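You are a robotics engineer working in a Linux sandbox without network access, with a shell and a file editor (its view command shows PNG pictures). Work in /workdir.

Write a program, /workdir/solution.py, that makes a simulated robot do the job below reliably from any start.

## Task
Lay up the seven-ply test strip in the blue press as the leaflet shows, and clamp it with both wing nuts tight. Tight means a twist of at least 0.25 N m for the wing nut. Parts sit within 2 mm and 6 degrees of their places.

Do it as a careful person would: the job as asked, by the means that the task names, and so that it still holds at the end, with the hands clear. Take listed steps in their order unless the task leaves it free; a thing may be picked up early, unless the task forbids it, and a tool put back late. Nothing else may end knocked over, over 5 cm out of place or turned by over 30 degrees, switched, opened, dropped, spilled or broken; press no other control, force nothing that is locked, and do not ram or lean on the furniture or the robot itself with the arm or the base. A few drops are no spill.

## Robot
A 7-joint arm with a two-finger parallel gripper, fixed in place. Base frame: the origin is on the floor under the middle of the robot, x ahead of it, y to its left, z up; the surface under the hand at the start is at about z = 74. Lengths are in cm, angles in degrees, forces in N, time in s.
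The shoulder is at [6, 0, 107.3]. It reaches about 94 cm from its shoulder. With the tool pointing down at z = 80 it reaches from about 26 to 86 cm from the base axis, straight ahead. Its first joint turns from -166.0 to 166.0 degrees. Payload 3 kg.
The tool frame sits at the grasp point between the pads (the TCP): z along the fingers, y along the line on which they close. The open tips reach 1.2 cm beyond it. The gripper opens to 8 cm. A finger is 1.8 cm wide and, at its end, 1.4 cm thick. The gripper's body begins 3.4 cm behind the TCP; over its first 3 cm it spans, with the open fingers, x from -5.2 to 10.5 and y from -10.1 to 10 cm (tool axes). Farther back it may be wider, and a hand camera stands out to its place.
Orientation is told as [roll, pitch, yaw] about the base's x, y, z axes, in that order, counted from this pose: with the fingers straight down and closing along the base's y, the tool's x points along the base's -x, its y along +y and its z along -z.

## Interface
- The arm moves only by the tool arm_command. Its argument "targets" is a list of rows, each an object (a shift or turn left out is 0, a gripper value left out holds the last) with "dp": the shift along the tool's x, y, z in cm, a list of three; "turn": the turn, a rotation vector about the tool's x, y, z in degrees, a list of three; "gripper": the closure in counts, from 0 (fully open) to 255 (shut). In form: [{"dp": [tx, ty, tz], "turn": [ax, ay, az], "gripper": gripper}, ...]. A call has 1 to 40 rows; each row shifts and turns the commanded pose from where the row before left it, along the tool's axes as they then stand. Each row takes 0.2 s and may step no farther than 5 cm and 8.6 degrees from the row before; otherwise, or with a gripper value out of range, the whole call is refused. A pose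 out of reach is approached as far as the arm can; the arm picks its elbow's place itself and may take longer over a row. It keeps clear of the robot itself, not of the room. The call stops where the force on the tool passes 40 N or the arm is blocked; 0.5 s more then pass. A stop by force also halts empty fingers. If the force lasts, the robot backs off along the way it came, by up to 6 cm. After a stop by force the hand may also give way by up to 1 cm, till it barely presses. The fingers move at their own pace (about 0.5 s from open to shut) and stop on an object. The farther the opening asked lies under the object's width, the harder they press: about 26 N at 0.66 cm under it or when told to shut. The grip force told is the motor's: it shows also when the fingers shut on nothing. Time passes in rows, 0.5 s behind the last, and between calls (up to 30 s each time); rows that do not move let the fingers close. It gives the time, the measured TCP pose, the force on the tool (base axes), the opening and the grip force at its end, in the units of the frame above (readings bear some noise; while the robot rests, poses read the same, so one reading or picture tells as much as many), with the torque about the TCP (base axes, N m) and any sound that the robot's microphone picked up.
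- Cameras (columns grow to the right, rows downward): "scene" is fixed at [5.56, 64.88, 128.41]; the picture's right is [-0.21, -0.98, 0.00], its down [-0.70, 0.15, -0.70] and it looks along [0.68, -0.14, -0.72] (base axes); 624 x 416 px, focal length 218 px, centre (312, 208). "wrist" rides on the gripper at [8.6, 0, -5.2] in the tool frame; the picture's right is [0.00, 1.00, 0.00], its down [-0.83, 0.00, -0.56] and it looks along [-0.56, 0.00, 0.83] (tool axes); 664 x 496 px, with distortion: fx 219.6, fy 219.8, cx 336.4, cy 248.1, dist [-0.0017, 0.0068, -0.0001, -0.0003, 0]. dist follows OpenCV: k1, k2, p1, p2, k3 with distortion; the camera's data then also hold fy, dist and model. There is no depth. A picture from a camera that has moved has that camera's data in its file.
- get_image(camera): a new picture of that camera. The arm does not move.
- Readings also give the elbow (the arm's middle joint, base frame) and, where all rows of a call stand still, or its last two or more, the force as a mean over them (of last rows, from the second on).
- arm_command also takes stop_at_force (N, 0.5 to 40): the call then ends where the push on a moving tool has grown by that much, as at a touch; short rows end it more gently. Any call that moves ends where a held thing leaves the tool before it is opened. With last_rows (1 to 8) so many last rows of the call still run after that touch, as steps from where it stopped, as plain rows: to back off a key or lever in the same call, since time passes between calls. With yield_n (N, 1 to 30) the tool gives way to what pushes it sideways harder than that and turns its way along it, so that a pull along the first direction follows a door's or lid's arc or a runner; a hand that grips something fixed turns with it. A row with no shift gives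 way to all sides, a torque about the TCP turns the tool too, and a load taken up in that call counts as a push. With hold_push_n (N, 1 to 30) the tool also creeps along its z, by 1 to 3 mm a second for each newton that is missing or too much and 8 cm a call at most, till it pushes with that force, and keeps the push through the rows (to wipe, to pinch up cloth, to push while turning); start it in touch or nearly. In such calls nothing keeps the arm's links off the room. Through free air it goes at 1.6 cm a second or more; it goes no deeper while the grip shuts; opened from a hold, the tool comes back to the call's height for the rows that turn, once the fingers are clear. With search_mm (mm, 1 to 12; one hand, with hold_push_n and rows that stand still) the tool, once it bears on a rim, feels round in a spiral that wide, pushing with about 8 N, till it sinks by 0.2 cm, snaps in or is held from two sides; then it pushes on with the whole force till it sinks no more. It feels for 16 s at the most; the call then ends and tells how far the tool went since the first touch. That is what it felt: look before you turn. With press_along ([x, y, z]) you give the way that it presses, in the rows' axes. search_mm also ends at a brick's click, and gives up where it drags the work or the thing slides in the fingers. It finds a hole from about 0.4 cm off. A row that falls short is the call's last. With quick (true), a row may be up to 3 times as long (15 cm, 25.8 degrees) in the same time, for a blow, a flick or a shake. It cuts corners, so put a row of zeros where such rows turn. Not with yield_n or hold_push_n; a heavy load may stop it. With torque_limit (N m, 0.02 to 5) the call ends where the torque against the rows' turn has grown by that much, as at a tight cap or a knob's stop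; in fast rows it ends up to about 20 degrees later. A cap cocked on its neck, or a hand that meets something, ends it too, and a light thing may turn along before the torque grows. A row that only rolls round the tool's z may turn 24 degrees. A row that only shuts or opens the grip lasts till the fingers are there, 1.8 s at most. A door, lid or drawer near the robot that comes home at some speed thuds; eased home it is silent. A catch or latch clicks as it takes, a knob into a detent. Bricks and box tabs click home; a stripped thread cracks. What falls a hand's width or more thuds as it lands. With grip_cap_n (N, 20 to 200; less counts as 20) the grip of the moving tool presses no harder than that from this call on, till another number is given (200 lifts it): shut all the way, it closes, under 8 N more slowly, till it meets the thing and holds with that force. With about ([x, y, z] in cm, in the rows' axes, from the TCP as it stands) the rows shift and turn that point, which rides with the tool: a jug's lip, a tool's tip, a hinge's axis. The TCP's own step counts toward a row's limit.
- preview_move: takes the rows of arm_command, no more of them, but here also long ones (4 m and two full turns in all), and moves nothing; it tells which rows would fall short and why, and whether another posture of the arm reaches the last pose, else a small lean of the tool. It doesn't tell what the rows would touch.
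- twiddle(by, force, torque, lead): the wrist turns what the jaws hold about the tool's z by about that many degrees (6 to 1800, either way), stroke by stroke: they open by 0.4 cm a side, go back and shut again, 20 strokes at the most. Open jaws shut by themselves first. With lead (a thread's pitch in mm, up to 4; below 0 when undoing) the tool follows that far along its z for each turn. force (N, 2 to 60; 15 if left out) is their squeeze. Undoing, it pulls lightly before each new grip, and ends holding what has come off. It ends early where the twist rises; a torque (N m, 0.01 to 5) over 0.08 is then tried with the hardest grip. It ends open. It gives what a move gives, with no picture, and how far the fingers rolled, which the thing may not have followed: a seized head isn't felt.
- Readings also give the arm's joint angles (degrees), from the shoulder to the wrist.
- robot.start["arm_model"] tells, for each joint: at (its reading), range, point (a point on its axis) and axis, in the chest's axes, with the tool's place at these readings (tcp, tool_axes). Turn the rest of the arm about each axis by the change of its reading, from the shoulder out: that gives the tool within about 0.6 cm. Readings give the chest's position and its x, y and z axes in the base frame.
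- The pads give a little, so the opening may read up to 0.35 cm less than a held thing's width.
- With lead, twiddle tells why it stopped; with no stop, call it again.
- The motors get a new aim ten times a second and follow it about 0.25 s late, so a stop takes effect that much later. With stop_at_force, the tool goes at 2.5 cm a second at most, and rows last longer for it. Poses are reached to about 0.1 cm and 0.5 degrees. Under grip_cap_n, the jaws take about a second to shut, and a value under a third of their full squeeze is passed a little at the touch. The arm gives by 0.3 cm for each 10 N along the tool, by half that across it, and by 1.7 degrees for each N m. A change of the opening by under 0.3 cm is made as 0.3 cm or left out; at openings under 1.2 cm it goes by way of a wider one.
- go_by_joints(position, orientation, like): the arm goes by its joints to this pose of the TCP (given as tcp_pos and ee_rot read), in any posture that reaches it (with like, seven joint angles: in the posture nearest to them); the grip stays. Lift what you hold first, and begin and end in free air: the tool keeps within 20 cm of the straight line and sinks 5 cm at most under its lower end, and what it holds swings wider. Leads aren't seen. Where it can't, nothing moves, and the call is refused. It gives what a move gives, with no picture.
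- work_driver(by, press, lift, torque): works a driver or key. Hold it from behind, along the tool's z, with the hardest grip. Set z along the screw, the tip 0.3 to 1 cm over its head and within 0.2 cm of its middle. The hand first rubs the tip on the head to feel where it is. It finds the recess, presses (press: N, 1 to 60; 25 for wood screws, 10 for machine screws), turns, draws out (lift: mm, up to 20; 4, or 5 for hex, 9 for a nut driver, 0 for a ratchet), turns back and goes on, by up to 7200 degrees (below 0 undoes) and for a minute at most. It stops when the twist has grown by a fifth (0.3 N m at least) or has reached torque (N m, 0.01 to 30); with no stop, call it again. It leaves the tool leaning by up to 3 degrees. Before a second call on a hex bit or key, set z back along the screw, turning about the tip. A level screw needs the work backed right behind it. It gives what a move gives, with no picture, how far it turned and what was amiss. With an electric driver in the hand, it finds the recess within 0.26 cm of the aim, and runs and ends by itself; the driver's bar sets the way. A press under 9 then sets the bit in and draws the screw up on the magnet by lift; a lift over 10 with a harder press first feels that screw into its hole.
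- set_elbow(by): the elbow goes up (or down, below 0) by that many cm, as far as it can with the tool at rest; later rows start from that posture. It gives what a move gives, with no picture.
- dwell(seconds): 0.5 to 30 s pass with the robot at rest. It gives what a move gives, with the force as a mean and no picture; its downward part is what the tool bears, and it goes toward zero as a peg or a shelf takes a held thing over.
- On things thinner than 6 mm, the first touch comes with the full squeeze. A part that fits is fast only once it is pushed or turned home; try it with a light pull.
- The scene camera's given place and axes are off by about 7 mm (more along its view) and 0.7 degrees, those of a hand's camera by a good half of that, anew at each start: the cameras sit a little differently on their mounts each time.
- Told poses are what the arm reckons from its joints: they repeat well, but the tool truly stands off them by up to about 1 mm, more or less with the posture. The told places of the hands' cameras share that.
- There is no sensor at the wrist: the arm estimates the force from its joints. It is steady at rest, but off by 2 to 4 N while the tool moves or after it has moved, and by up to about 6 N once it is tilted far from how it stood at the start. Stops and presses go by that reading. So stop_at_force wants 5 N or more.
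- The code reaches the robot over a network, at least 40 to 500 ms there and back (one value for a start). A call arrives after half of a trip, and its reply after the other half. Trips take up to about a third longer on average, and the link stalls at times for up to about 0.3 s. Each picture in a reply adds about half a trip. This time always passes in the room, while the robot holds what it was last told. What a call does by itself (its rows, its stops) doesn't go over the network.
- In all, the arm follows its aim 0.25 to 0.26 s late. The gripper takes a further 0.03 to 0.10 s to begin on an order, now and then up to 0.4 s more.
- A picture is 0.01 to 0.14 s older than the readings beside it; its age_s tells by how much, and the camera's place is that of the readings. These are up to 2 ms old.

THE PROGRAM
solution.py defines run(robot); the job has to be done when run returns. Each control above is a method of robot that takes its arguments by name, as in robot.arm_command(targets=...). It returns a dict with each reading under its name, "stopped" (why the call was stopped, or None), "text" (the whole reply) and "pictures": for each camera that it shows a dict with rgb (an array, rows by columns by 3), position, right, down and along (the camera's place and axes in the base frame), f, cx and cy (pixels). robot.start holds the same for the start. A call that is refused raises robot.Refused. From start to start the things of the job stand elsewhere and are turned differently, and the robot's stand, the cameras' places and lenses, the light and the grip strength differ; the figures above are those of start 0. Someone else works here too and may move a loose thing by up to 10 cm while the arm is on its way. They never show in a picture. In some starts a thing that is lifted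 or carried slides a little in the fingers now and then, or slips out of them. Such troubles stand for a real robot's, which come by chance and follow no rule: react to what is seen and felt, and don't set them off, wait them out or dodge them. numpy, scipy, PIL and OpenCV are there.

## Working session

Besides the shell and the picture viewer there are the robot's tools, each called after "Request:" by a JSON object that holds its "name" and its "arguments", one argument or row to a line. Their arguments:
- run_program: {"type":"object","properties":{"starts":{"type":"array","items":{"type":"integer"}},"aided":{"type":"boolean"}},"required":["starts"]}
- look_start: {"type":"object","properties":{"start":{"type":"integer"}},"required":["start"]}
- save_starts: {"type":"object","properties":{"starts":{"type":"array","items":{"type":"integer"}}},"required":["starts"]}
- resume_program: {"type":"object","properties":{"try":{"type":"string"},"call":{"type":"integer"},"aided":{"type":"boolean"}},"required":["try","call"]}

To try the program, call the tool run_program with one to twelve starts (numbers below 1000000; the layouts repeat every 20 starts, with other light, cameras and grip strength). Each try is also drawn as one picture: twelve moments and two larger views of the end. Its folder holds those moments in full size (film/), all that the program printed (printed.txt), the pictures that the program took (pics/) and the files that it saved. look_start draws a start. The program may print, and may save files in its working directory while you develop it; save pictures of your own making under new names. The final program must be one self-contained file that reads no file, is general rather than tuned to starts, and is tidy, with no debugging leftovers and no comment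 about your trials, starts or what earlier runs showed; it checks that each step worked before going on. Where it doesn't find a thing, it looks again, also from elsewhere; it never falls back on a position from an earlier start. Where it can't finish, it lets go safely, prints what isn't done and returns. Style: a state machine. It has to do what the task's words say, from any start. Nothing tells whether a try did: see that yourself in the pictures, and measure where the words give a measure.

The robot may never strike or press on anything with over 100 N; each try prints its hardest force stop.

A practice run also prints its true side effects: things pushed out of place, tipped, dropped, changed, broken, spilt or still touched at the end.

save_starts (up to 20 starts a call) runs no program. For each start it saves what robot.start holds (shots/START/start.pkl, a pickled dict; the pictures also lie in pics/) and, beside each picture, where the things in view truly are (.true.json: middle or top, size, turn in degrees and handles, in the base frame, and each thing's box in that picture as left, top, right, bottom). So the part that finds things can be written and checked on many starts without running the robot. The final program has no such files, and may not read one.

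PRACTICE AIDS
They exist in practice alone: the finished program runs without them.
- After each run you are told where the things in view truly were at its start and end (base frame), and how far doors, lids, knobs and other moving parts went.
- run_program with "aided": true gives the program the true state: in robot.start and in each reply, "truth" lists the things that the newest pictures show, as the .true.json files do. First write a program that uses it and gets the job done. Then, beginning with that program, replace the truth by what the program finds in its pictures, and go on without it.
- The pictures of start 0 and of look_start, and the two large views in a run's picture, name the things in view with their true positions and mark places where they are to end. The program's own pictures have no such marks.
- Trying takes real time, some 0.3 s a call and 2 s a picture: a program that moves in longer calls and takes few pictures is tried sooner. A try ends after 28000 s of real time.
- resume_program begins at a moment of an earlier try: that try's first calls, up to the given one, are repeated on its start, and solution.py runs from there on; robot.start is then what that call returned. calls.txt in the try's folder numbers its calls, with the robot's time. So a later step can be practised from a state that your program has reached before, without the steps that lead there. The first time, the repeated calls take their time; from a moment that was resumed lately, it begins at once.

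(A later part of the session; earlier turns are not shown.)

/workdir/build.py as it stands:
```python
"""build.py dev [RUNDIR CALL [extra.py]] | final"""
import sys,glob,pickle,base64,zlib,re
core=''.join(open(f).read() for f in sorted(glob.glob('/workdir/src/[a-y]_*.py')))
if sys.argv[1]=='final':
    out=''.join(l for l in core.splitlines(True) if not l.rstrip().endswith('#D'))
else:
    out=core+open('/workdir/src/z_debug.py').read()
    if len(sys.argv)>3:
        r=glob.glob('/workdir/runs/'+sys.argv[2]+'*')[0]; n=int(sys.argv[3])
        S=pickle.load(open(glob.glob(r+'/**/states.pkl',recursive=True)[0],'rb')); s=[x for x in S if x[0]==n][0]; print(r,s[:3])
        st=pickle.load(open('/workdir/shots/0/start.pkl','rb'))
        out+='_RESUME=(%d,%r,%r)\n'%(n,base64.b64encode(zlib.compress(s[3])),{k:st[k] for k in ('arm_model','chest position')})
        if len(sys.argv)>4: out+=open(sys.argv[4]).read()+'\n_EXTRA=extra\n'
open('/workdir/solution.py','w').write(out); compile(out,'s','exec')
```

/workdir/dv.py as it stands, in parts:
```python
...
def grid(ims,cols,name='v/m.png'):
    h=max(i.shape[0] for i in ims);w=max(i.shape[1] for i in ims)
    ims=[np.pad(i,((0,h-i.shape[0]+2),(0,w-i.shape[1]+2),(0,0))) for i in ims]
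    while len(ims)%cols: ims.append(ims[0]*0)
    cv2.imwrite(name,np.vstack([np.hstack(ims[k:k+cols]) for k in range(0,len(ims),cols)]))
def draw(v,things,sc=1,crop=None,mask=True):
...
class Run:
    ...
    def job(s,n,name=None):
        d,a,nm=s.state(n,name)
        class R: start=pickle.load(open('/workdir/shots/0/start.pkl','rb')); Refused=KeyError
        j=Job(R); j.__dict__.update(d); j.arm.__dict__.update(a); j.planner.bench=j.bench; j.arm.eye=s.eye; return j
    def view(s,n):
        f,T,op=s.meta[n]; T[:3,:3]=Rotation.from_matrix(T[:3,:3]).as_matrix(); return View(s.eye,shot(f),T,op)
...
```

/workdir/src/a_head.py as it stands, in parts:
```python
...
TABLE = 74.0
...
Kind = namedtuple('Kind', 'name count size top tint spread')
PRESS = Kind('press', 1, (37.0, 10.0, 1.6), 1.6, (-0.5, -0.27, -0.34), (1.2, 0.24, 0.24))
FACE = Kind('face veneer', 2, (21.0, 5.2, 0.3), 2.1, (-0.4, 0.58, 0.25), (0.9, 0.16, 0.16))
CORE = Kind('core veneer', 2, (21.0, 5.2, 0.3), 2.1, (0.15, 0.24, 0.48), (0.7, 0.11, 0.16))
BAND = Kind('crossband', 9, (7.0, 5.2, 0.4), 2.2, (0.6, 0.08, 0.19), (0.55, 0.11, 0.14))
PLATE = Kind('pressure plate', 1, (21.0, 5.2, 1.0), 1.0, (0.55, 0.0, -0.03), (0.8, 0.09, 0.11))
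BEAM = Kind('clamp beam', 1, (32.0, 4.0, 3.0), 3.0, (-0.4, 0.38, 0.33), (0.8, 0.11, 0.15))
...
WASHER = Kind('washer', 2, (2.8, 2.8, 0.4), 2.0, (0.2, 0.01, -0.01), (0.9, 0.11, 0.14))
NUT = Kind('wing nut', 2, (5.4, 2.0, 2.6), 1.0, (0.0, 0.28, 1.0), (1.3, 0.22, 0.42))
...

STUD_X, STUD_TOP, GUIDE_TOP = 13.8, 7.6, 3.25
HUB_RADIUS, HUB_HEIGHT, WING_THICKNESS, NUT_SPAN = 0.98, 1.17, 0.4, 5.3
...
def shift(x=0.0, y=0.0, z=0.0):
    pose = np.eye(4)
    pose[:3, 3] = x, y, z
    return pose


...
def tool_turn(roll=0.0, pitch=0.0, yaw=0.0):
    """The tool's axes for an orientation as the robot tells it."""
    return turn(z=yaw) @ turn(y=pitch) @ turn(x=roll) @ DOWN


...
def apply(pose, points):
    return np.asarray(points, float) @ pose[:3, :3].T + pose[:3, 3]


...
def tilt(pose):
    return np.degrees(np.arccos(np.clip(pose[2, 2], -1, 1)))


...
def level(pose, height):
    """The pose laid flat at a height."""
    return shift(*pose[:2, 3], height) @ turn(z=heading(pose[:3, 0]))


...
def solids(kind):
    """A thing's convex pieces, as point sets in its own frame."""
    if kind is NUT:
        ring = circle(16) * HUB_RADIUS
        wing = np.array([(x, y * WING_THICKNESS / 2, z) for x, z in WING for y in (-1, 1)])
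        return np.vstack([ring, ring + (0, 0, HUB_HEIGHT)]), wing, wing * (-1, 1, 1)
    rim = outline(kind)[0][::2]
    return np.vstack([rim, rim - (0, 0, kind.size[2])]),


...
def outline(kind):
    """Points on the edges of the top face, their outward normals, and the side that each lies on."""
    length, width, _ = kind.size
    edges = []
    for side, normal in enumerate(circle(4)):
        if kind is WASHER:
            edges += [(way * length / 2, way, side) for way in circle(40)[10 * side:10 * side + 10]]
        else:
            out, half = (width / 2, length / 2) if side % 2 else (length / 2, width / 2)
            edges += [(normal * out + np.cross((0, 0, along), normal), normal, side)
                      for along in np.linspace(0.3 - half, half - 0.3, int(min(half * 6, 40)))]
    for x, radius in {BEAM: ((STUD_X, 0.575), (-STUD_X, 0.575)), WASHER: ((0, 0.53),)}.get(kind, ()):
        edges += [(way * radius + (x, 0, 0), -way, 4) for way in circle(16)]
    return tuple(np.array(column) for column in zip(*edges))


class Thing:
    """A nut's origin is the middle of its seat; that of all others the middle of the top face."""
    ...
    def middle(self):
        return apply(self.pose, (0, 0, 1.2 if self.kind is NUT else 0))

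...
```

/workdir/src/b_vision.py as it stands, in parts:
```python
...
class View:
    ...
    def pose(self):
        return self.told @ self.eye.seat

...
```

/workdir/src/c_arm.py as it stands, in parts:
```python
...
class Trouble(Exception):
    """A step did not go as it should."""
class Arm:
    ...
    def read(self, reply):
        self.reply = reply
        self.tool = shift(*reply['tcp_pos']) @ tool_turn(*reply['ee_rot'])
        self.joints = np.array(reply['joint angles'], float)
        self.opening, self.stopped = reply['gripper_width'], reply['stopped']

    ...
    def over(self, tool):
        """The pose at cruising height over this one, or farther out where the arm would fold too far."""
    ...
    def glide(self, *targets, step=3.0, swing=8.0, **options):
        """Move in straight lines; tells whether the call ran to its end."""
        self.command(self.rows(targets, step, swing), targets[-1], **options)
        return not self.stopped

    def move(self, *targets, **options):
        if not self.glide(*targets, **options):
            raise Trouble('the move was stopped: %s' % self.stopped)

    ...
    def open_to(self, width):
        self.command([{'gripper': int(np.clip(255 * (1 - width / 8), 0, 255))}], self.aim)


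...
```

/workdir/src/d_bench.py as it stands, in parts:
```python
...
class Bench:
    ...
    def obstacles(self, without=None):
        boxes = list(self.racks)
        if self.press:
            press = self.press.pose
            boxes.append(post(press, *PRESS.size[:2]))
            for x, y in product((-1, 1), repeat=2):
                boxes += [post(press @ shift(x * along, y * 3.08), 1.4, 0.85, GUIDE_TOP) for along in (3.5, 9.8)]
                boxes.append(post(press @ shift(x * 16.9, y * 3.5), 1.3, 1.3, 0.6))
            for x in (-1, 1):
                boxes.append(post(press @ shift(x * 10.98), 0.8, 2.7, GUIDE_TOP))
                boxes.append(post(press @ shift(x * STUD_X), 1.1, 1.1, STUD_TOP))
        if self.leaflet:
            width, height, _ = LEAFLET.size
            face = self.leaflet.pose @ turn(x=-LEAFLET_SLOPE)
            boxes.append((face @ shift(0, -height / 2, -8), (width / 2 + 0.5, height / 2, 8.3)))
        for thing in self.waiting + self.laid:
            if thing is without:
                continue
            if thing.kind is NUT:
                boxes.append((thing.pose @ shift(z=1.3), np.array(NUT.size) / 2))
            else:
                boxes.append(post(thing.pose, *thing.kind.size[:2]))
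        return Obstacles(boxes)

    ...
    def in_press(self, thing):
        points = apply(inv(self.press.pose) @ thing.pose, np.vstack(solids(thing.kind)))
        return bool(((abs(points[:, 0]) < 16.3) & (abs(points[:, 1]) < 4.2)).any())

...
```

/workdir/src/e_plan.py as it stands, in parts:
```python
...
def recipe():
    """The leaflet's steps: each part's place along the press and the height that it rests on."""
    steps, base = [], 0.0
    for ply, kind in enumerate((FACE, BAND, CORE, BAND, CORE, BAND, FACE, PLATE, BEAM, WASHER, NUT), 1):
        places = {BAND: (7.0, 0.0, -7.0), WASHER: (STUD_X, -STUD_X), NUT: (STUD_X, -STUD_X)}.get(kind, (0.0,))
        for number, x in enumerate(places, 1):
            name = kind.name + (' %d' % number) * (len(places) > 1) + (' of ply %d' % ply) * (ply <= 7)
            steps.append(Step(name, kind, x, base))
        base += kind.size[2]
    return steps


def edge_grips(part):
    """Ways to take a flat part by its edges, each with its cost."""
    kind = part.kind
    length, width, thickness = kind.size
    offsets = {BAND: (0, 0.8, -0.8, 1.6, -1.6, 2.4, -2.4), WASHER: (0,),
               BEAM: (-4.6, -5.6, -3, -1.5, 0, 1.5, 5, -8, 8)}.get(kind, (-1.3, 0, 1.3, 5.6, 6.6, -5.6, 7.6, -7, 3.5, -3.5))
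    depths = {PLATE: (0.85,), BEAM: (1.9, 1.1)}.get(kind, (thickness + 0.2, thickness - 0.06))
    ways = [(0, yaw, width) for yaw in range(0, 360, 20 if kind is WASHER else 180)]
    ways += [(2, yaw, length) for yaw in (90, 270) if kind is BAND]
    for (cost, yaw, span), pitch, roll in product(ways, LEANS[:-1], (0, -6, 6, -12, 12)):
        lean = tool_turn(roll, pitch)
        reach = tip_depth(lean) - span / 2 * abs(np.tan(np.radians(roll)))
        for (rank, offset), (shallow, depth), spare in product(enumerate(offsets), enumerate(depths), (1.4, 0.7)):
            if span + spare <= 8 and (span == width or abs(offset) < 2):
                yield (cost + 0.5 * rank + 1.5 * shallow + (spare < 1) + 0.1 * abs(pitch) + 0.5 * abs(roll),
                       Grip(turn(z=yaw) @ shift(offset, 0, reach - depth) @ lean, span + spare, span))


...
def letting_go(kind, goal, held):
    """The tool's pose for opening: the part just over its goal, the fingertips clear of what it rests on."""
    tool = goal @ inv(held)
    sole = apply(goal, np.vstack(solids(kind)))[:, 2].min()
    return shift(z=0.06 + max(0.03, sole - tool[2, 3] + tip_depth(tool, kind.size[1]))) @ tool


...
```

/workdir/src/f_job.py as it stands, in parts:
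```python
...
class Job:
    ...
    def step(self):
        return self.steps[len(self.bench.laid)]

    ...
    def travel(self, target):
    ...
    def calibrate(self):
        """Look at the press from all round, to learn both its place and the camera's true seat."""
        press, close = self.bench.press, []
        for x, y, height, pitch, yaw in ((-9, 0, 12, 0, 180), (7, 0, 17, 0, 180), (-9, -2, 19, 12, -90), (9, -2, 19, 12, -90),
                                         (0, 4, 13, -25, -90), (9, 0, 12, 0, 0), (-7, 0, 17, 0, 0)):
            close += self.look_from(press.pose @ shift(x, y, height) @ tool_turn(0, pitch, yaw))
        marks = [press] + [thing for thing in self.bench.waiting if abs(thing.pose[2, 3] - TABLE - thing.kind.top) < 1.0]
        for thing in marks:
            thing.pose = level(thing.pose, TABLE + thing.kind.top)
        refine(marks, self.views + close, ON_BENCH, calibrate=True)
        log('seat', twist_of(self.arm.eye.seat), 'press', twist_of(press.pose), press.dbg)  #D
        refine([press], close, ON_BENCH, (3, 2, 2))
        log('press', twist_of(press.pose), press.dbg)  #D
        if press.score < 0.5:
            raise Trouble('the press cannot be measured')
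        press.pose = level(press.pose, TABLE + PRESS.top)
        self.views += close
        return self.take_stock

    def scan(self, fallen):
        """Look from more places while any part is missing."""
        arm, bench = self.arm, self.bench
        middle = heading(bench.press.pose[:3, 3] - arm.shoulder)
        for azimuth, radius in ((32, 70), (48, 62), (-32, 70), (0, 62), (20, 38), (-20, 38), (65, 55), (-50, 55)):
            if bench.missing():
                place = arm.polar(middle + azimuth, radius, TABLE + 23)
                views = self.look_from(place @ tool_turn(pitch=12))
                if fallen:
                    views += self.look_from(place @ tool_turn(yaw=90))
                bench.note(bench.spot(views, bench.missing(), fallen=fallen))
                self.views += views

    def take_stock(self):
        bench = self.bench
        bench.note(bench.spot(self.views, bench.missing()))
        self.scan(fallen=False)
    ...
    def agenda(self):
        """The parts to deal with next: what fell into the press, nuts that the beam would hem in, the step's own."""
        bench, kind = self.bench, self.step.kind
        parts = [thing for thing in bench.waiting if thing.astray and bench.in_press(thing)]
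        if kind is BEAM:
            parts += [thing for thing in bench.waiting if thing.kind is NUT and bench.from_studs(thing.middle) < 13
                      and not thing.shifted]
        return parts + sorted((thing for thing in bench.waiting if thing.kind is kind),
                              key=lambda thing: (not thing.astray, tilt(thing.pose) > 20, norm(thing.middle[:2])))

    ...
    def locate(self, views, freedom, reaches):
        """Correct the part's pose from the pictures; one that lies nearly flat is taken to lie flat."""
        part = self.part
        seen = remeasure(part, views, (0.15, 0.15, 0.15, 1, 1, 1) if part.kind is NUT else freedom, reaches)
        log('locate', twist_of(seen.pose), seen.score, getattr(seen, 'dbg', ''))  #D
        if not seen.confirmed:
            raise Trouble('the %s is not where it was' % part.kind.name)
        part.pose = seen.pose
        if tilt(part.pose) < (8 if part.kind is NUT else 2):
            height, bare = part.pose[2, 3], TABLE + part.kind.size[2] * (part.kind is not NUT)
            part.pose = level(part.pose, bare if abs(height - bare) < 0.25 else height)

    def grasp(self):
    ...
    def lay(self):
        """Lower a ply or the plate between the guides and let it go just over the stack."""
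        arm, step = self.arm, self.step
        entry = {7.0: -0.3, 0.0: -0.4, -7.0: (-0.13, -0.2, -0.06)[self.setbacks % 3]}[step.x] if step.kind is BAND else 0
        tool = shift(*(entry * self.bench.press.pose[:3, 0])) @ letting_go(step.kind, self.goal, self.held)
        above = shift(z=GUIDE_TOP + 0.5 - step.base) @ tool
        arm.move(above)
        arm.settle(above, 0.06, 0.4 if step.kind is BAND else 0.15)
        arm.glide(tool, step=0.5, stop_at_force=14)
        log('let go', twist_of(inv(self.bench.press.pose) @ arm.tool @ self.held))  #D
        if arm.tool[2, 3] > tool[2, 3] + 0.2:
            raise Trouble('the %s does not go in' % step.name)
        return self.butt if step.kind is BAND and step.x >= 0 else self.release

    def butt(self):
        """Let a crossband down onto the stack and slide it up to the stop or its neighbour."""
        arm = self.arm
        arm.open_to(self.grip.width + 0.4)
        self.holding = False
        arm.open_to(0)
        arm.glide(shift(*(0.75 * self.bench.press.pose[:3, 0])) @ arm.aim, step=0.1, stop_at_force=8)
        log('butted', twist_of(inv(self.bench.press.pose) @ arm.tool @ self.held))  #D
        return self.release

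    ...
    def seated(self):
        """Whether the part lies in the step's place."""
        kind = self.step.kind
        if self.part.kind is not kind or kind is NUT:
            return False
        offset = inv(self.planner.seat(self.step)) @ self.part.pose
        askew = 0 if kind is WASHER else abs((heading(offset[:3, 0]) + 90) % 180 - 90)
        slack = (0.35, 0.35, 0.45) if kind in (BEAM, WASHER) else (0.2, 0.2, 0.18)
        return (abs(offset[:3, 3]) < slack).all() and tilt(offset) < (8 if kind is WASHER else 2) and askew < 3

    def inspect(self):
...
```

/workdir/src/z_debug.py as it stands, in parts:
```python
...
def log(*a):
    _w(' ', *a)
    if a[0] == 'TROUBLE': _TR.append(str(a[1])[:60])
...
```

```bash
cd /workdir && python - <<'E'
import re
def sub(f,a,b,n=1):
    s=open(f).read(); assert s.count(a)>=1,(f,a); open(f,'w').write(s.replace(a,b) if n==0 else s.replace(a,b,n))
A='src/a_head.py'; E='src/e_plan.py'; J='src/f_job.py'; D='src/d_bench.py'
sub(A,"(37.0, 10.0, 1.6), 1.6,","(37.0, 10.0, 1.8), 1.8,")
sub(A,"(7.0, 5.2, 0.4), 2.2,","(7.0, 5.2, 0.35), 2.15,")
sub(A,"13.8, 7.6, 3.25","13.8, 7.4, 3.05")
sub(A,"rim = outline(kind)[0][::2]\n","rim = outline(kind)[0][::2] * (1, 1, 0)\n")
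sub(A,"""    edges = []
    for side,""","""    edges, bevel = [], 0.15 * (kind in (PRESS, BEAM))
    for side,""")
sub(A,"edges += [(normal * out + np.cross((0, 0, along), normal), normal, side)","edges += [(normal * out + np.cross((0, 0, along), normal) - (0, 0, bevel), normal, side)")
sub(D,"1.3, 1.3, 0.6))","1.3, 1.3, 0.4))")
sub(E,"BAND: (7.0, 0.0, -7.0)","BAND: (7.06, 0.06, -7.06)")
sub(E,"(thickness + 0.2, thickness - 0.06)","(thickness + 0.4, thickness + 0.15, thickness - 0.08)")
sub(E,"cost + 0.5 * rank + 1.5 * shallow","cost + 0.5 * rank + 1.2 * shallow")
sub(E,"shift(z=0.06 + max(0.03, sole","shift(z=0.1 + max(0.0, sole")
sub(J,"""        press.pose = level(press.pose, TABLE + PRESS.top)
        self.views += close
        return self.take_stock
""","""        press.pose = level(press.pose, TABLE + PRESS.top)
        self.views += close
        return self.sound_bed

    def sound_bed(self):
        \"\"\"Touch the empty press bed to learn its height.\"\"\"
        arm, press = self.arm, self.bench.press
        tool = press.pose @ shift(z=1.2) @ tool_turn(yaw=180 * (arm.joints[6] > -45))
        self.travel(arm.over(tool))
        arm.open_to(0)
        arm.move(shift(z=0.8) @ tool)
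        touched = not arm.glide(shift(z=-0.6) @ tool, step=0.06, stop_at_force=7)
        error = arm.tool[2, 3] - tool[2, 3]
        log('bed', error)  #D
        self.rise()
        if not touched or abs(error) > 0.4:
            raise Trouble('the press bed is not where it was seen')
        press.pose = shift(z=error) @ press.pose
        return self.take_stock
""")
sub(J,"""        parts = [thing for thing in bench.waiting if thing.astray and bench.in_press(thing)]
        if kind is BEAM:
            parts +=""","""        parts = [thing for thing in bench.waiting if thing.astray and bench.in_press(thing)]
        if parts:
            return sorted(parts, key=lambda thing: -thing.middle[2])
        if kind is BEAM:
            parts =""")
sub(J,"""            height, bare = part.pose[2, 3], TABLE + part.kind.size[2] * (part.kind is not NUT)
            part.pose = level(part.pose, bare if abs(height - bare) < 0.25 else height)
""","""            height, thickness = part.pose[2, 3], part.kind.size[2] * (part.kind is not NUT)
            usual = TABLE + thickness, self.bench.press.pose[2, 3] + self.step.base + thickness
            likeliest = usual[self.bench.in_press(part)]
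            part.pose = level(part.pose, likeliest if abs(height - likeliest) < 0.2 else height)
""")
sub(J,"""        entry = {7.0: -0.3, 0.0: -0.4, -7.0: (-0.13, -0.2, -0.06)[self.setbacks % 3]}[step.x] if step.kind is BAND else 0
""","""        entry = 0 if step.kind is not BAND else -0.4 if step.x > 0 else (-0.05, -0.12, 0.03)[self.setbacks % 3]
""")
sub(J,"return self.butt if step.kind is BAND and step.x >= 0 else self.release","return self.butt if step.kind is BAND else self.release")
sub(J,"""        arm.glide(shift(*(0.75 * self.bench.press.pose[:3, 0])) @ arm.aim, step=0.1, stop_at_force=8)
""","""        way = 0.8 if self.step.x > 0 else -0.4
        arm.glide(shift(*(way * self.bench.press.pose[:3, 0])) @ arm.aim, step=0.1, stop_at_force=8)
""")
sub(J,"""        slack = (0.35, 0.35, 0.45) if kind in (BEAM, WASHER) else (0.2, 0.2, 0.18)
        return (abs(offset[:3, 3]) < slack).all() and tilt(offset) < (8 if kind is WASHER else 2) and askew < 3
""","""        heights = apply(offset, outline(kind)[0] * (1, 1, 0))[:, 2]
        slack, rise = ((0.35, 0.35), 0.45) if kind in (BEAM, WASHER) else ((0.17, 0.22), 0.21)
        return (abs(offset[:2, 3]) < slack).all() and abs(heights).max() < rise and askew < 3
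""")
E
python build.py dev
```

```text
(no output)
```

Request:
{"name": "run_program", "arguments": {
  "starts": [5,6,0,1]
}}

```text
start 5: the program ran to its end; ended at 704 s after 428 calls; force stops 0; side effects: press nut is still touched; picture: runs/012_start5/film.png
truly, at the start (base frame, cm): face veneer middle [41.6, -32.9, 75.9], turned -74.0 degrees; crossband middle [33.8, 57.6, 76.0], turned -91.0 degrees; crossband middle [34.1, 48.4, 76.0], turned -89.0 degrees; crossband middle [34.3, 39.2, 76.0], turned -90.0 degrees; core veneer middle [49.4, -30.4, 75.9], turned -72.0 degrees; crossband middle [42.1, 57.8, 76.0], turned -86.0 degrees; crossband middle [42.4, 48.6, 76.0], turned -88.0 degrees; crossband middle [42.6, 39.4, 76.0], turned -88.0 degrees; core veneer middle [65.1, -25.7, 75.9], turned -73.0 degrees; crossband middle [50.4, 58.0, 76.0], turned -91.0 degrees; crossband middle [50.7, 48.8, 76.0], turned -90.0 degrees; crossband middle [50.9, 39.6, 76.0], turned -87.0 degrees; face veneer middle [57.2, -27.8, 75.9], turned -73.0 degrees; pressure plate middle [34.0, 3.0, 74.5], turned -98.0 degrees; clamp beam middle [43.3, 8.5, 75.5], turned -88.0 degrees; thick washer middle [62.4, 58.7, 75.8], turned -93.0 degrees
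truly, at the end (base frame, cm): face veneer middle [53.5, 9.0, 75.9], turned -90.0 degrees; crossband middle [53.5, 16.1, 76.3], turned -90.0 degrees; core veneer middle [53.6, 9.1, 76.6], turned -90.0 degrees; crossband middle [53.5, 9.1, 77.5], turned -90.0 degrees; crossband middle [53.5, 16.1, 76.9], turned -90.0 degrees; core veneer middle [53.5, 9.0, 77.2], turned -90.0 degrees; crossband middle [53.5, 16.1, 77.5], turned -90.0 degrees; crossband middle [53.5, 9.1, 76.9], turned -90.0 degrees; face veneer middle [53.5, 9.0, 77.9], turned -90.0 degrees; pressure plate middle [53.5, 9.0, 78.5], turned -90.0 degrees; clamp beam middle [53.5, 8.9, 80.5], turned -90.0 degrees; thick washer middle [53.4, -4.8, 82.2], turned -121.0 degrees; thick washer middle [53.5, 22.8, 82.2], turned -121.0 degrees; wing nut middle [53.6, 22.9, 87.3], turned -151.0 degrees; wing nut middle [74.7, 37.5, 75.0], turned -75.0 degrees; nut board middle [61.9, 48.8, 74.8], turned -93.0 degrees
laid 17 t 703.5 ['the crossband 3 of ply 2 does not go in', 'the pressure plate is not where it was', 'the nut is not where it was']

start 6: the program ran to its end; ended at 655 s after 408 calls; force stops 0; side effects: press nut is still touched; picture: runs/012_start6/film.png
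truly, at the start (base frame, cm): face veneer middle [58.2, 3.5, 75.9], turned -71.0 degrees; crossband middle [-1.4, 59.3, 76.0], turned -52.0 degrees; crossband middle [4.7, 52.4, 76.0], turned -49.0 degrees; crossband middle [10.7, 45.4, 76.0], turned -50.0 degrees; core veneer middle [65.9, 6.4, 75.9], turned -69.0 degrees; crossband middle [4.9, 64.7, 76.0], turned -47.0 degrees; crossband middle [10.9, 57.8, 76.0], turned -49.0 degrees; crossband middle [17.0, 50.8, 76.0], turned -49.0 degrees; core veneer middle [81.3, 12.0, 75.9], turned -70.0 degrees; crossband middle [11.2, 70.2, 76.0], turned -52.0 degrees; crossband middle [17.2, 63.2, 76.0], turned -51.0 degrees; crossband middle [23.2, 56.3, 76.0], turned -47.0 degrees; face veneer middle [73.5, 9.4, 75.9], turned -70.0 degrees; pressure plate middle [27.8, 27.4, 74.5], turned -48.0 degrees; clamp beam middle [39.9, 27.4, 75.5], turned -40.0 degrees; thick washer middle [25.8, 74.9, 75.8], turned -48.0 degrees
truly, at the end (base frame, cm): face veneer middle [45.6, 37.1, 75.9], turned -45.0 degrees; crossband middle [45.5, 37.2, 76.3], turned -45.0 degrees; crossband middle [40.6, 42.1, 76.3], turned -45.0 degrees; core veneer middle [45.6, 37.1, 76.6], turned -45.0 degrees; crossband middle [40.6, 42.1, 77.5], turned -45.0 degrees; crossband middle [40.6, 42.1, 76.9], turned -45.0 degrees; core veneer middle [45.6, 37.1, 77.2], turned -45.0 degrees; crossband middle [50.6, 32.1, 77.5], turned -45.0 degrees; crossband middle [45.6, 37.2, 77.5], turned -45.0 degrees; face veneer middle [45.6, 37.1, 77.9], turned -45.0 degrees; pressure plate middle [45.7, 37.1, 78.5], turned -45.0 degrees; clamp beam middle [45.6, 37.1, 80.5], turned -45.0 degrees; thick washer middle [55.4, 27.3, 82.2], turned -93.0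 degrees; thick washer middle [35.9, 46.8, 82.2], turned 25.0 degrees; wing nut middle [36.8, 61.2, 75.8], turned -155.0 degrees; wing nut middle [35.9, 46.8, 87.3], turned 165.0 degrees
laid 17 t 654.6 ['the move was stopped: stopped in row 6: the held thing left ']

start 0: the program ran to its end; ended at 818 s after 428 calls; force stops 0; side effects: none; picture: runs/012_start0/film.png
truly, at the start (base frame, cm): face veneer middle [66.5, -4.2, 75.9], turned -51.0 degrees; crossband middle [10.2, 50.8, 76.0], turned -43.0 degrees; crossband middle [17.2, 44.8, 76.0], turned -41.0 degrees; crossband middle [24.2, 38.8, 76.0], turned -42.0 degrees; core veneer middle [72.7, 1.2, 75.9], turned -49.0 degrees; crossband middle [15.7, 57.1, 76.0], turned -38.0 degrees; crossband middle [22.6, 51.1, 76.0], turned -40.0 degrees; crossband middle [29.6, 45.0, 76.0], turned -41.0 degrees; core veneer middle [85.3, 11.7, 75.9], turned -50.0 degrees; crossband middle [21.1, 63.4, 76.0], turned -43.0 degrees; crossband middle [28.1, 57.3, 76.0], turned -42.0 degrees; crossband middle [35.0, 51.3, 76.0], turned -39.0 degrees; face veneer middle [78.8, 6.6, 75.9], turned -50.0 degrees; pressure plate middle [42.3, 21.0, 74.5], turned -39.0 degrees; clamp beam middle [45.4, 28.3, 75.5], turned -45.0 degrees; thick washer middle [28.2, 73.4, 75.8], turned -33.0 degrees
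truly, at the end (base frame, cm): core veneer middle [56.2, 33.5, 77.2], turned -45.0 degrees; crossband middle [21.1, 63.4, 76.0], turned -43.0 degrees; crossband middle [55.6, 34.2, 77.8], turned -45.0 degrees; crossband middle [51.2, 38.6, 77.6], turned -45.0 degrees; face veneer middle [78.8, 6.6, 75.9], turned -50.0 degrees; pressure plate middle [42.3, 21.0, 74.5], turned -39.0 degrees; clamp beam middle [45.4, 28.3, 75.5], turned -45.0 degrees; thick washer middle [28.2, 73.4, 75.8], turned -33.0 degrees; thick washer middle [33.0, 70.3, 75.8], turned -33.0 degrees; wing nut middle [44.5, 65.4, 75.8], turned -9.0 degrees; wing nut middle [51.5, 57.7, 75.0], turned 50.0 degrees; wide stick board middle [22.6, 51.1, 74.9], turned -41.0 degrees; nut board middle [36.5, 68.0, 74.8], turned -33.0 degrees; folded grey work shorts middle [-8.6, 87.4, 74.8], turned -46.0 degrees; taped trimmings bundle middle [54.4, 91.2, 75.6], turned -45.0 degrees; folded grey work shorts middle [-9.5, 87.6, 76.4], turned -44.0 degrees
Not done: crossband 2 of ply 6, crossband 3 of ply 6, face veneer of ply 7, pressure plate, clamp beam, washer 1, washer 2, wing nut 1, wing nut 2.
laid 10 t 817.6 ['the crossband 3 of ply 2 does not go in', 'the crossband 3 of ply 4 does not go in', 'the crossband 2 of ply 6 does not lie right', 'the crossband is not where it was', 'the crossband is not where it was', 'the crossband is not where it was', 'the crossband is not where it was', 'the crossband is not where it was', 'the crossband is not where it was', 'no crossband can be taken', 'no crossband can be taken', 'the crossband is not where it was', 'the crossband is not where it was']

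start 1: the program ran to its end; ended at 715 s after 456 calls; force stops 0; side effects: press nut is still touched; picture: runs/012_start1/film.png
truly, at the start (base frame, cm): face veneer middle [66.9, -2.8, 75.9], turned -34.0 degrees; crossband middle [6.1, 58.8, 76.0], turned -52.0 degrees; crossband middle [12.0, 51.8, 76.0], turned -50.0 degrees; crossband middle [18.0, 44.8, 76.0], turned -51.0 degrees; core veneer middle [71.3, 4.1, 75.9], turned -32.0 degrees; crossband middle [12.4, 64.2, 76.0], turned -47.0 degrees; crossband middle [18.3, 57.2, 76.0], turned -49.0 degrees; crossband middle [24.3, 50.2, 76.0], turned -49.0 degrees; core veneer middle [80.3, 17.8, 75.9], turned -33.0 degrees; crossband middle [18.7, 69.6, 76.0], turned -52.0 degrees; crossband middle [24.7, 62.6, 76.0], turned -51.0 degrees; crossband middle [30.6, 55.6, 76.0], turned -48.0 degrees; face veneer middle [75.6, 11.1, 75.9], turned -33.0 degrees; pressure plate middle [40.2, 23.2, 74.5], turned -44.0 degrees; clamp beam middle [45.9, 29.2, 75.5], turned -50.0 degrees; thick washer middle [25.3, 76.9, 75.8], turned -44.0 degrees
truly, at the end (base frame, cm): face veneer middle [52.7, 37.2, 75.9], turned -45.0 degrees; crossband middle [47.7, 42.1, 76.9], turned -45.0 degrees; crossband middle [52.6, 37.2, 76.3], turned -45.0 degrees; crossband middle [47.6, 42.1, 76.3], turned -45.0 degrees; core veneer middle [52.7, 37.1, 76.6], turned -45.0 degrees; crossband middle [47.7, 42.1, 77.5], turned -45.0 degrees; crossband middle [52.6, 37.2, 76.9], turned -45.0 degrees; crossband middle [57.7, 32.1, 76.3], turned 135.0 degrees; core veneer middle [52.7, 37.2, 77.2], turned -45.0 degrees; crossband middle [57.7, 32.1, 77.5], turned -45.0 degrees; crossband middle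 [52.6, 37.2, 77.5], turned -45.0 degrees; crossband middle [57.7, 32.1, 76.9], turned 135.0 degrees; face veneer middle [52.7, 37.2, 77.9], turned -45.0 degrees; pressure plate middle [52.7, 37.1, 78.5], turned -45.0 degrees; clamp beam middle [52.7, 37.0, 80.5], turned -45.0 degrees; thick washer middle [62.4, 27.4, 82.2], turned -89.0 degrees
laid 17 t 714.6 ['something is in the way of the fingers', 'something is in the way of the fingers']
```

```bash
cd /workdir && for s in 0 5; do echo "=== $s"; grep -E "^  (placed|let go|butted|TROUBLE|bed|in hand)" runs/012_start$s/log.txt | cut -c1-75 | sed -e 's/  */ /g' | head -52 | paste - - | cut -c1-170; done
```

```text
=== 0
 bed 0.030000000000001137	 in hand [ 0. 0.02 0.03 0.07 0.01 -0.03] 0.99 [(0, 0), (23, 0.96), (
 let go [ 0.01 -0. 0.8 0. 0.21 -0.06]	 placed face veneer of ply 1 [-0.09 0.03 -0.04 0.07 -0.06 -0.01] [(15, 1
 in hand [-0.02 0.04 -0.05 -0.08 -0.27 0.22] 0.67 [(15, 0.4), (3, 1.0), 	 let go [ 6.64 0.02 1.28 -0.1 0.13 -0.21]
 butted [ 7.1 -0.01 1.28 -0.1 0.13 -0.21]	 placed crossband 1 of ply 2 [-0.01 -0.01 -0.02 -0.07 -0.04 -0.06] [(15, 0
 in hand [-0.05 0.02 0.01 0.25 -0.01 -0.1 ] 0.91 [(15, 1.0), (3, 1.0), 	 let go [-0.38 -0.06 1.23 0.1 -0.01 -0.08]
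 butted [ 0.14 0.02 1.28 0.1 -0.01 -0.08]	 placed crossband 2 of ply 2 [-0.08 0.03 -0.01 -0.08 0.05 0.02] [(15, 0
 in hand [ 0.31 -0.01 0.6 -0.14 -1.6 0.11] 1.0 [(15, 1.0), (6, 1.0), (	 in hand [ 0. -0.03 -0.01 -0.13 -0.01 0.09] 1.0 [(15, 1.0), (7, 1.0), (
 let go [ -7.02 -0.06 2.87 -0.02 -0.16 -179.88]	 TROUBLE the crossband 3 of ply 2 does not go in
 in hand [-0.05 -0.03 -0.09 -0.14 -7.37 0.05] 1.0 [(15, 1.0), (6, 1.0), (	 in hand [-0.03 -0. 0. -0.13 -0.61 0.1 ] 0.98 [(15, 0.93), (6, 1.0),
 let go [-7.13 0.05 0.81 0.1 -0.2 0.18]	 butted [-7.15 -0.03 0.81 0.19 -0.4 0.17]
 placed crossband 3 of ply 2 [-0.09 -0.03 -0. -0.04 0.04 -0.1 ] [(15, 1	 in hand [-0.08 -0.01 0.28 0.06 1.62 -0.17] 1.0 [(0, 0), (27, 1.0), (15
 in hand [ 0.01 -0. -0.03 0.05 -0.02 -0.21] 0.99 [(0, 0), (27, 0.96), (	 let go [-0.04 0.02 1.22 -0.2 0.01 -0.07]
 placed core veneer of ply 3 [-0.06 0.02 -0.04 0.03 0.07 0.17] [(15, 1	 in hand [ 0.28 0.02 -0.08 0.14 -1.21 -0.14] 0.87 [(15, 0.53), (4, 1.0),
 in hand [-0.01 0.01 0.04 0.2 0.12 -0.25] 0.93 [(15, 0.73), (4, 1.0),	 let go [ 6.67 0. 1.9 -0.2 0.01 -0.19]
 butted [ 6.83 0.02 1.91 -0.1 0.01 -0.19]	 placed crossband 1 of ply 4 [-0.05 0.01 -0.01 0.02 0.2 -0.23] [(15, 0
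 in hand [-0.09 0.02 -0.03 0.22 0.13 -0.11] 0.93 [(15, 1.0), (3, 1.0), 	 let go [-0.36 -0. 1.83 -0.1 0.23 0.07]
 butted [ 0.15 0.03 1.77 -0.1 0.23 -0.03]	 placed crossband 2 of ply 4 [-0.07 0.05 -0.01 -0.2 0.15 -0.02] [(15, 0
 in hand [ 0.33 -0.01 -0.04 0.34 -1.05 -0.38] 0.93 [(15, 1.0), (4, 1.0), 	 in hand [-0.01 -0.03 -0.04 0.43 0.05 -0.55] 1.0 [(15, 1.0), (4, 1.0), (
 let go [ -7.11 -0.01 2.6 0.63 0.47 179.89]	 TROUBLE the crossband 3 of ply 4 does not go in
 in hand [-0. -0.03 0.43 0.18 -1.45 -0.42] 0.68 [(15, 0.27), (6, 0.83)	 in hand [-0.17 -0.01 0.06 0.21 0.63 -0.45] 0.72 [(15, 0.27), (5, 1.0),
 let go [ -7.07 -0.03 1.62 0.18 0.16 179.99]	 butted [ -7.19 0.03 1.45 0.18 0. 180. ]
 placed crossband 3 of ply 4 [-0.04 -0.01 -0. 0.03 0.15 -0.05] [(15, 0	 in hand [-0.03 -0.05 -0.01 0.02 0.08 -0. ] 1.0 [(15, 1.0), (22, 1.0), 
 let go [-0.02 -0.03 2.19 0.3 0.02 -0.07]	 placed core veneer of ply 5 [-0.02 0.06 -0.06 -0.03 -0.3 0.01] [(15, 0
 in hand [ 0.23 -0.01 0.07 -0.15 1.68 0.25] 0.85 [(15, 0.53), (4, 1.0),	 let go [ 6.65 0.05 2.42 0. 0.08 -0.03]
 butted [ 6.79 0. 2.43 -0.1 0.08 -0.04]	 placed crossband 1 of ply 6 [-0.04 0.02 -0.01 -0.01 0.15 -0.13] [(15, 1
 in hand [ 0.42 0.05 -0.11 -0.2 -2.02 0.24] 0.74 [(15, 1.0), (4, 0.75),	 in hand [ 0.06 0.03 0.03 -0.11 -0.22 0.15] 0.7 [(15, 0.73), (5, 0.8), 
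=== 5
 bed 0.010000000000005116	 in hand [-0.01 0.12 -0.14 -0.2 0.06 0.53] 0.97 [(15, 1.0), (24, 0.92)
 let go [-0.06 -0.02 0.93 -0. -0.16 -0.07]	 placed face veneer of ply 1 [-0.07 -0.09 -0.05 -0.06 -0.64 0.08] [(15, 1
 in hand [ 0.25 -0.11 -0.07 0.49 -1.29 -0.83] 0.98 [(15, 1.0), (4, 1.0), 	 in hand [-0.01 -0.08 -0.04 0.29 -0.31 -0.63] 0.92 [(15, 0.87), (4, 1.0),
 let go [ 6.66 0.01 1.32 -0.2 0.11 -0.03]	 butted [ 6.81 0.05 1.34 -0.2 0.11 -0.03]
 placed crossband 1 of ply 2 [-0.09 -0.08 0.03 -0.07 0.18 -0.15] [(15, 0	 in hand [-0.05 -0.07 0.01 0.25 -0.09 -0.26] 0.91 [(15, 0.93), (3, 1.0),
 let go [-0.36 0.01 1.15 0.1 -0.19 0.01]	 butted [ 0.14 0.02 1.15 0.1 -0.09 0.01]
 placed crossband 2 of ply 2 [ 0.11 -0.06 0.06 -0.02 -0.48 -0.05] [(15, 0	 in hand [ 0.14 0. -0.42 -0. -13.39 -0.02] 0.2 [(15, 0.0), (4, 0
 let go [ -7.07 -0.05 2.92 -0.31 -0.31 -179.82]	 TROUBLE the crossband 3 of ply 2 does not go in
 in hand [-0.08 0.03 0.04 0.17 -0.6 -0.1 ] 0.8 [(15, 1.0), (3, 1.0), (	 let go [ -7.09 0.02 1.09 -0.47 -0.16 -179.81]
 butted [ -7.2 0. 1.11 0.63 0. -179.81]	 placed crossband 3 of ply 2 [-0.11 0.03 0.02 0.02 0.11 0.16] [(15, 0
 in hand [ 0.03 0.09 -0.02 -0.2 -0. -0.05] 0.97 [(15, 1.0), (25, 1.0),	 let go [ 0.04 -0.04 1.54 -0. 0.1 -0. ]
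 placed core veneer of ply 3 [ 0.08 -0.08 0.01 -0.08 -0.73 0.05] [(15, 0	 in hand [ 0.31 -0.06 -0. 0.26 -1.76 -0.31] 0.82 [(15, 1.0), (4, 1.0), 
 in hand [-0.44 -0.06 0.08 0.19 1.77 -0.14] 1.0 [(15, 1.0), (4, 1.0), (	 in hand [ 0.08 -0.09 -0.03 0.09 -0.12 -0.15] 1.0 [(15, 1.0), (4, 1.0), (
 let go [ 6.71 -0. 1.83 0.1 -0.01 0.01]	 butted [ 7.12 0.02 1.8 0.1 0.09 -0.19]
 placed crossband 1 of ply 4 [-0.08 -0.06 0.02 -0.08 0.32 -0.02] [(15, 0	 in hand [ 0.36 -0.07 -0.08 0.28 -1.81 -0.4 ] 0.69 [(15, 1.0), (4, 0.75),
 in hand [ 0.05 -0.07 -0.07 0.25 -0. -0.31] 0.71 [(15, 1.0), (4, 0.75),	 let go [-0.32 -0.02 2.03 -0. -0.02 -0.07]
 butted [-0.29 -0.02 2.01 -0.1 -0.01 -0.06]	 placed crossband 2 of ply 4 [-0.06 -0.09 0.04 -0.03 -0.03 -0.01] [(15, 0
 in hand [-0.07 0.03 0.02 0.17 0.09 0.06] 0.78 [(15, 0.73), (3, 1.0),	 let go [ -7.11 -0. 1.76 0.46 0. -179.74]
 butted [ -7.12 -0. 1.77 -0.01 -0.16 -179.84]	 placed crossband 3 of ply 4 [-0.11 0.05 0.03 0.06 0.09 0.18] [(15, 0
 in hand [-0.03 -0.09 -0.04 0.2 -0.1 -0.06] 1.0 [(0, 0), (24, 1.0), (15	 let go [-0.01 -0.03 2.11 -0. -0.2 -0.12]
 placed core veneer of ply 5 [ 0.03 -0.06 -0.06 -0.09 0.51 0.21] [(15, 1	 in hand [-0.02 -0.02 -0.03 0.4 -0.26 -0.53] 0.9 [(15, 0.87), (4, 1.0), 
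 let go [ 6.64 -0.03 2.4 0. 0.14 0.22]	 butted [ 7.07 -0.02 2.42 0. 0.24 0.12]
 placed crossband 1 of ply 6 [-0.12 -0.11 0.04 -0.16 0.45 -0.14] [(15, 1	 in hand [-0.03 -0.06 0.02 0.24 0.09 -0.24] 0.93 [(15, 1.0), (3, 1.0), 
 let go [-0.38 -0.03 2.35 0. 0.09 0. ]	 butted [ 0.11 -0.01 2.39 0. 0.09 0. ]
 placed crossband 2 of ply 6 [-0.07 -0.09 0.02 -0.19 -0.04 -0.05] [(15, 0	 in hand [ 0.51 -0.07 -0.13 0.25 -2.28 -0.34] 0.75 [(15, 1.0), (5, 0.8), 
 in hand [-0.01 -0.08 0.01 0.29 0.02 -0.35] 0.74 [(15, 1.0), (5, 0.8), 	 let go [-7.07 -0. 2.64 -0. -0.06 -0.08]
```

```bash
cd /workdir && grep -B2 -E "in hand \[ 0\.[2-5]|in hand \[-0\.[2-5]|13.39" runs/012_start5/log.txt | grep -E "view|in hand" | cut -c1-60 | paste - - | cut -c1-12,60-130; grep -B2 -E "in hand \[ 0\.[2-5]" runs/012_start0/log.txt | grep -E "view|in hand" | cut -c1-60 | paste - - | cut -c1-12,60-130
```

```text
   view 60 [0	  in hand [ 0.25 -0.11 -0.07  0.49 -1.29 -0.83] 0.98 [(15, 1
   view 98 [2	  in hand [  0.14   0.    -0.42  -0.   -13.39  -0.02] 0.2 [(
   view 137 0	  in hand [ 0.31 -0.06 -0.    0.26 -1.76 -0.31] 0.82 [(15, 1
   view 139  	  in hand [-0.44 -0.06  0.08  0.19  1.77 -0.14] 1.0 [(15, 1.
   view 159 .	  in hand [ 0.36 -0.07 -0.08  0.28 -1.81 -0.4 ] 0.69 [(15, 1
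   view 252 .	  in hand [ 0.51 -0.07 -0.13  0.25 -2.28 -0.34] 0.75 [(15, 1
   view 97 [,	  in hand [ 0.31 -0.01  0.6  -0.14 -1.6   0.11] 1.0 [(15, 1.
   view 148 0	  in hand [ 0.28  0.02 -0.08  0.14 -1.21 -0.14] 0.87 [(15, 0
   view 187 3	  in hand [ 0.33 -0.01 -0.04  0.34 -1.05 -0.38] 0.93 [(15, 1
   view 233  	  in hand [ 0.23 -0.01  0.07 -0.15  1.68  0.25] 0.85 [(15, 0
   view 251 8	  in hand [ 0.42  0.05 -0.11 -0.2  -2.02  0.24] 0.74 [(15, 1
```

```bash
cd /workdir && cat > t4.py <<'E'
from dv import *
ims=[]
for name,ns in (('012_start5',(60,98,137,252)),('012_start0',(97,148,187,251))):
    r=Run(name)
    for n in ns:
        j=r.job(n-1); v=r.view(n)
        t=Thing(j.part.kind,v.tool@j.held)
        im=draw(v,[t],2,(200,120,470,330),False).copy(); cv2.putText(im,str(n),(4,18),0,.6,(0,255,0),2); ims.append(im)
grid(ims,3)
E
python t4.py
```

```text
(no output)
```

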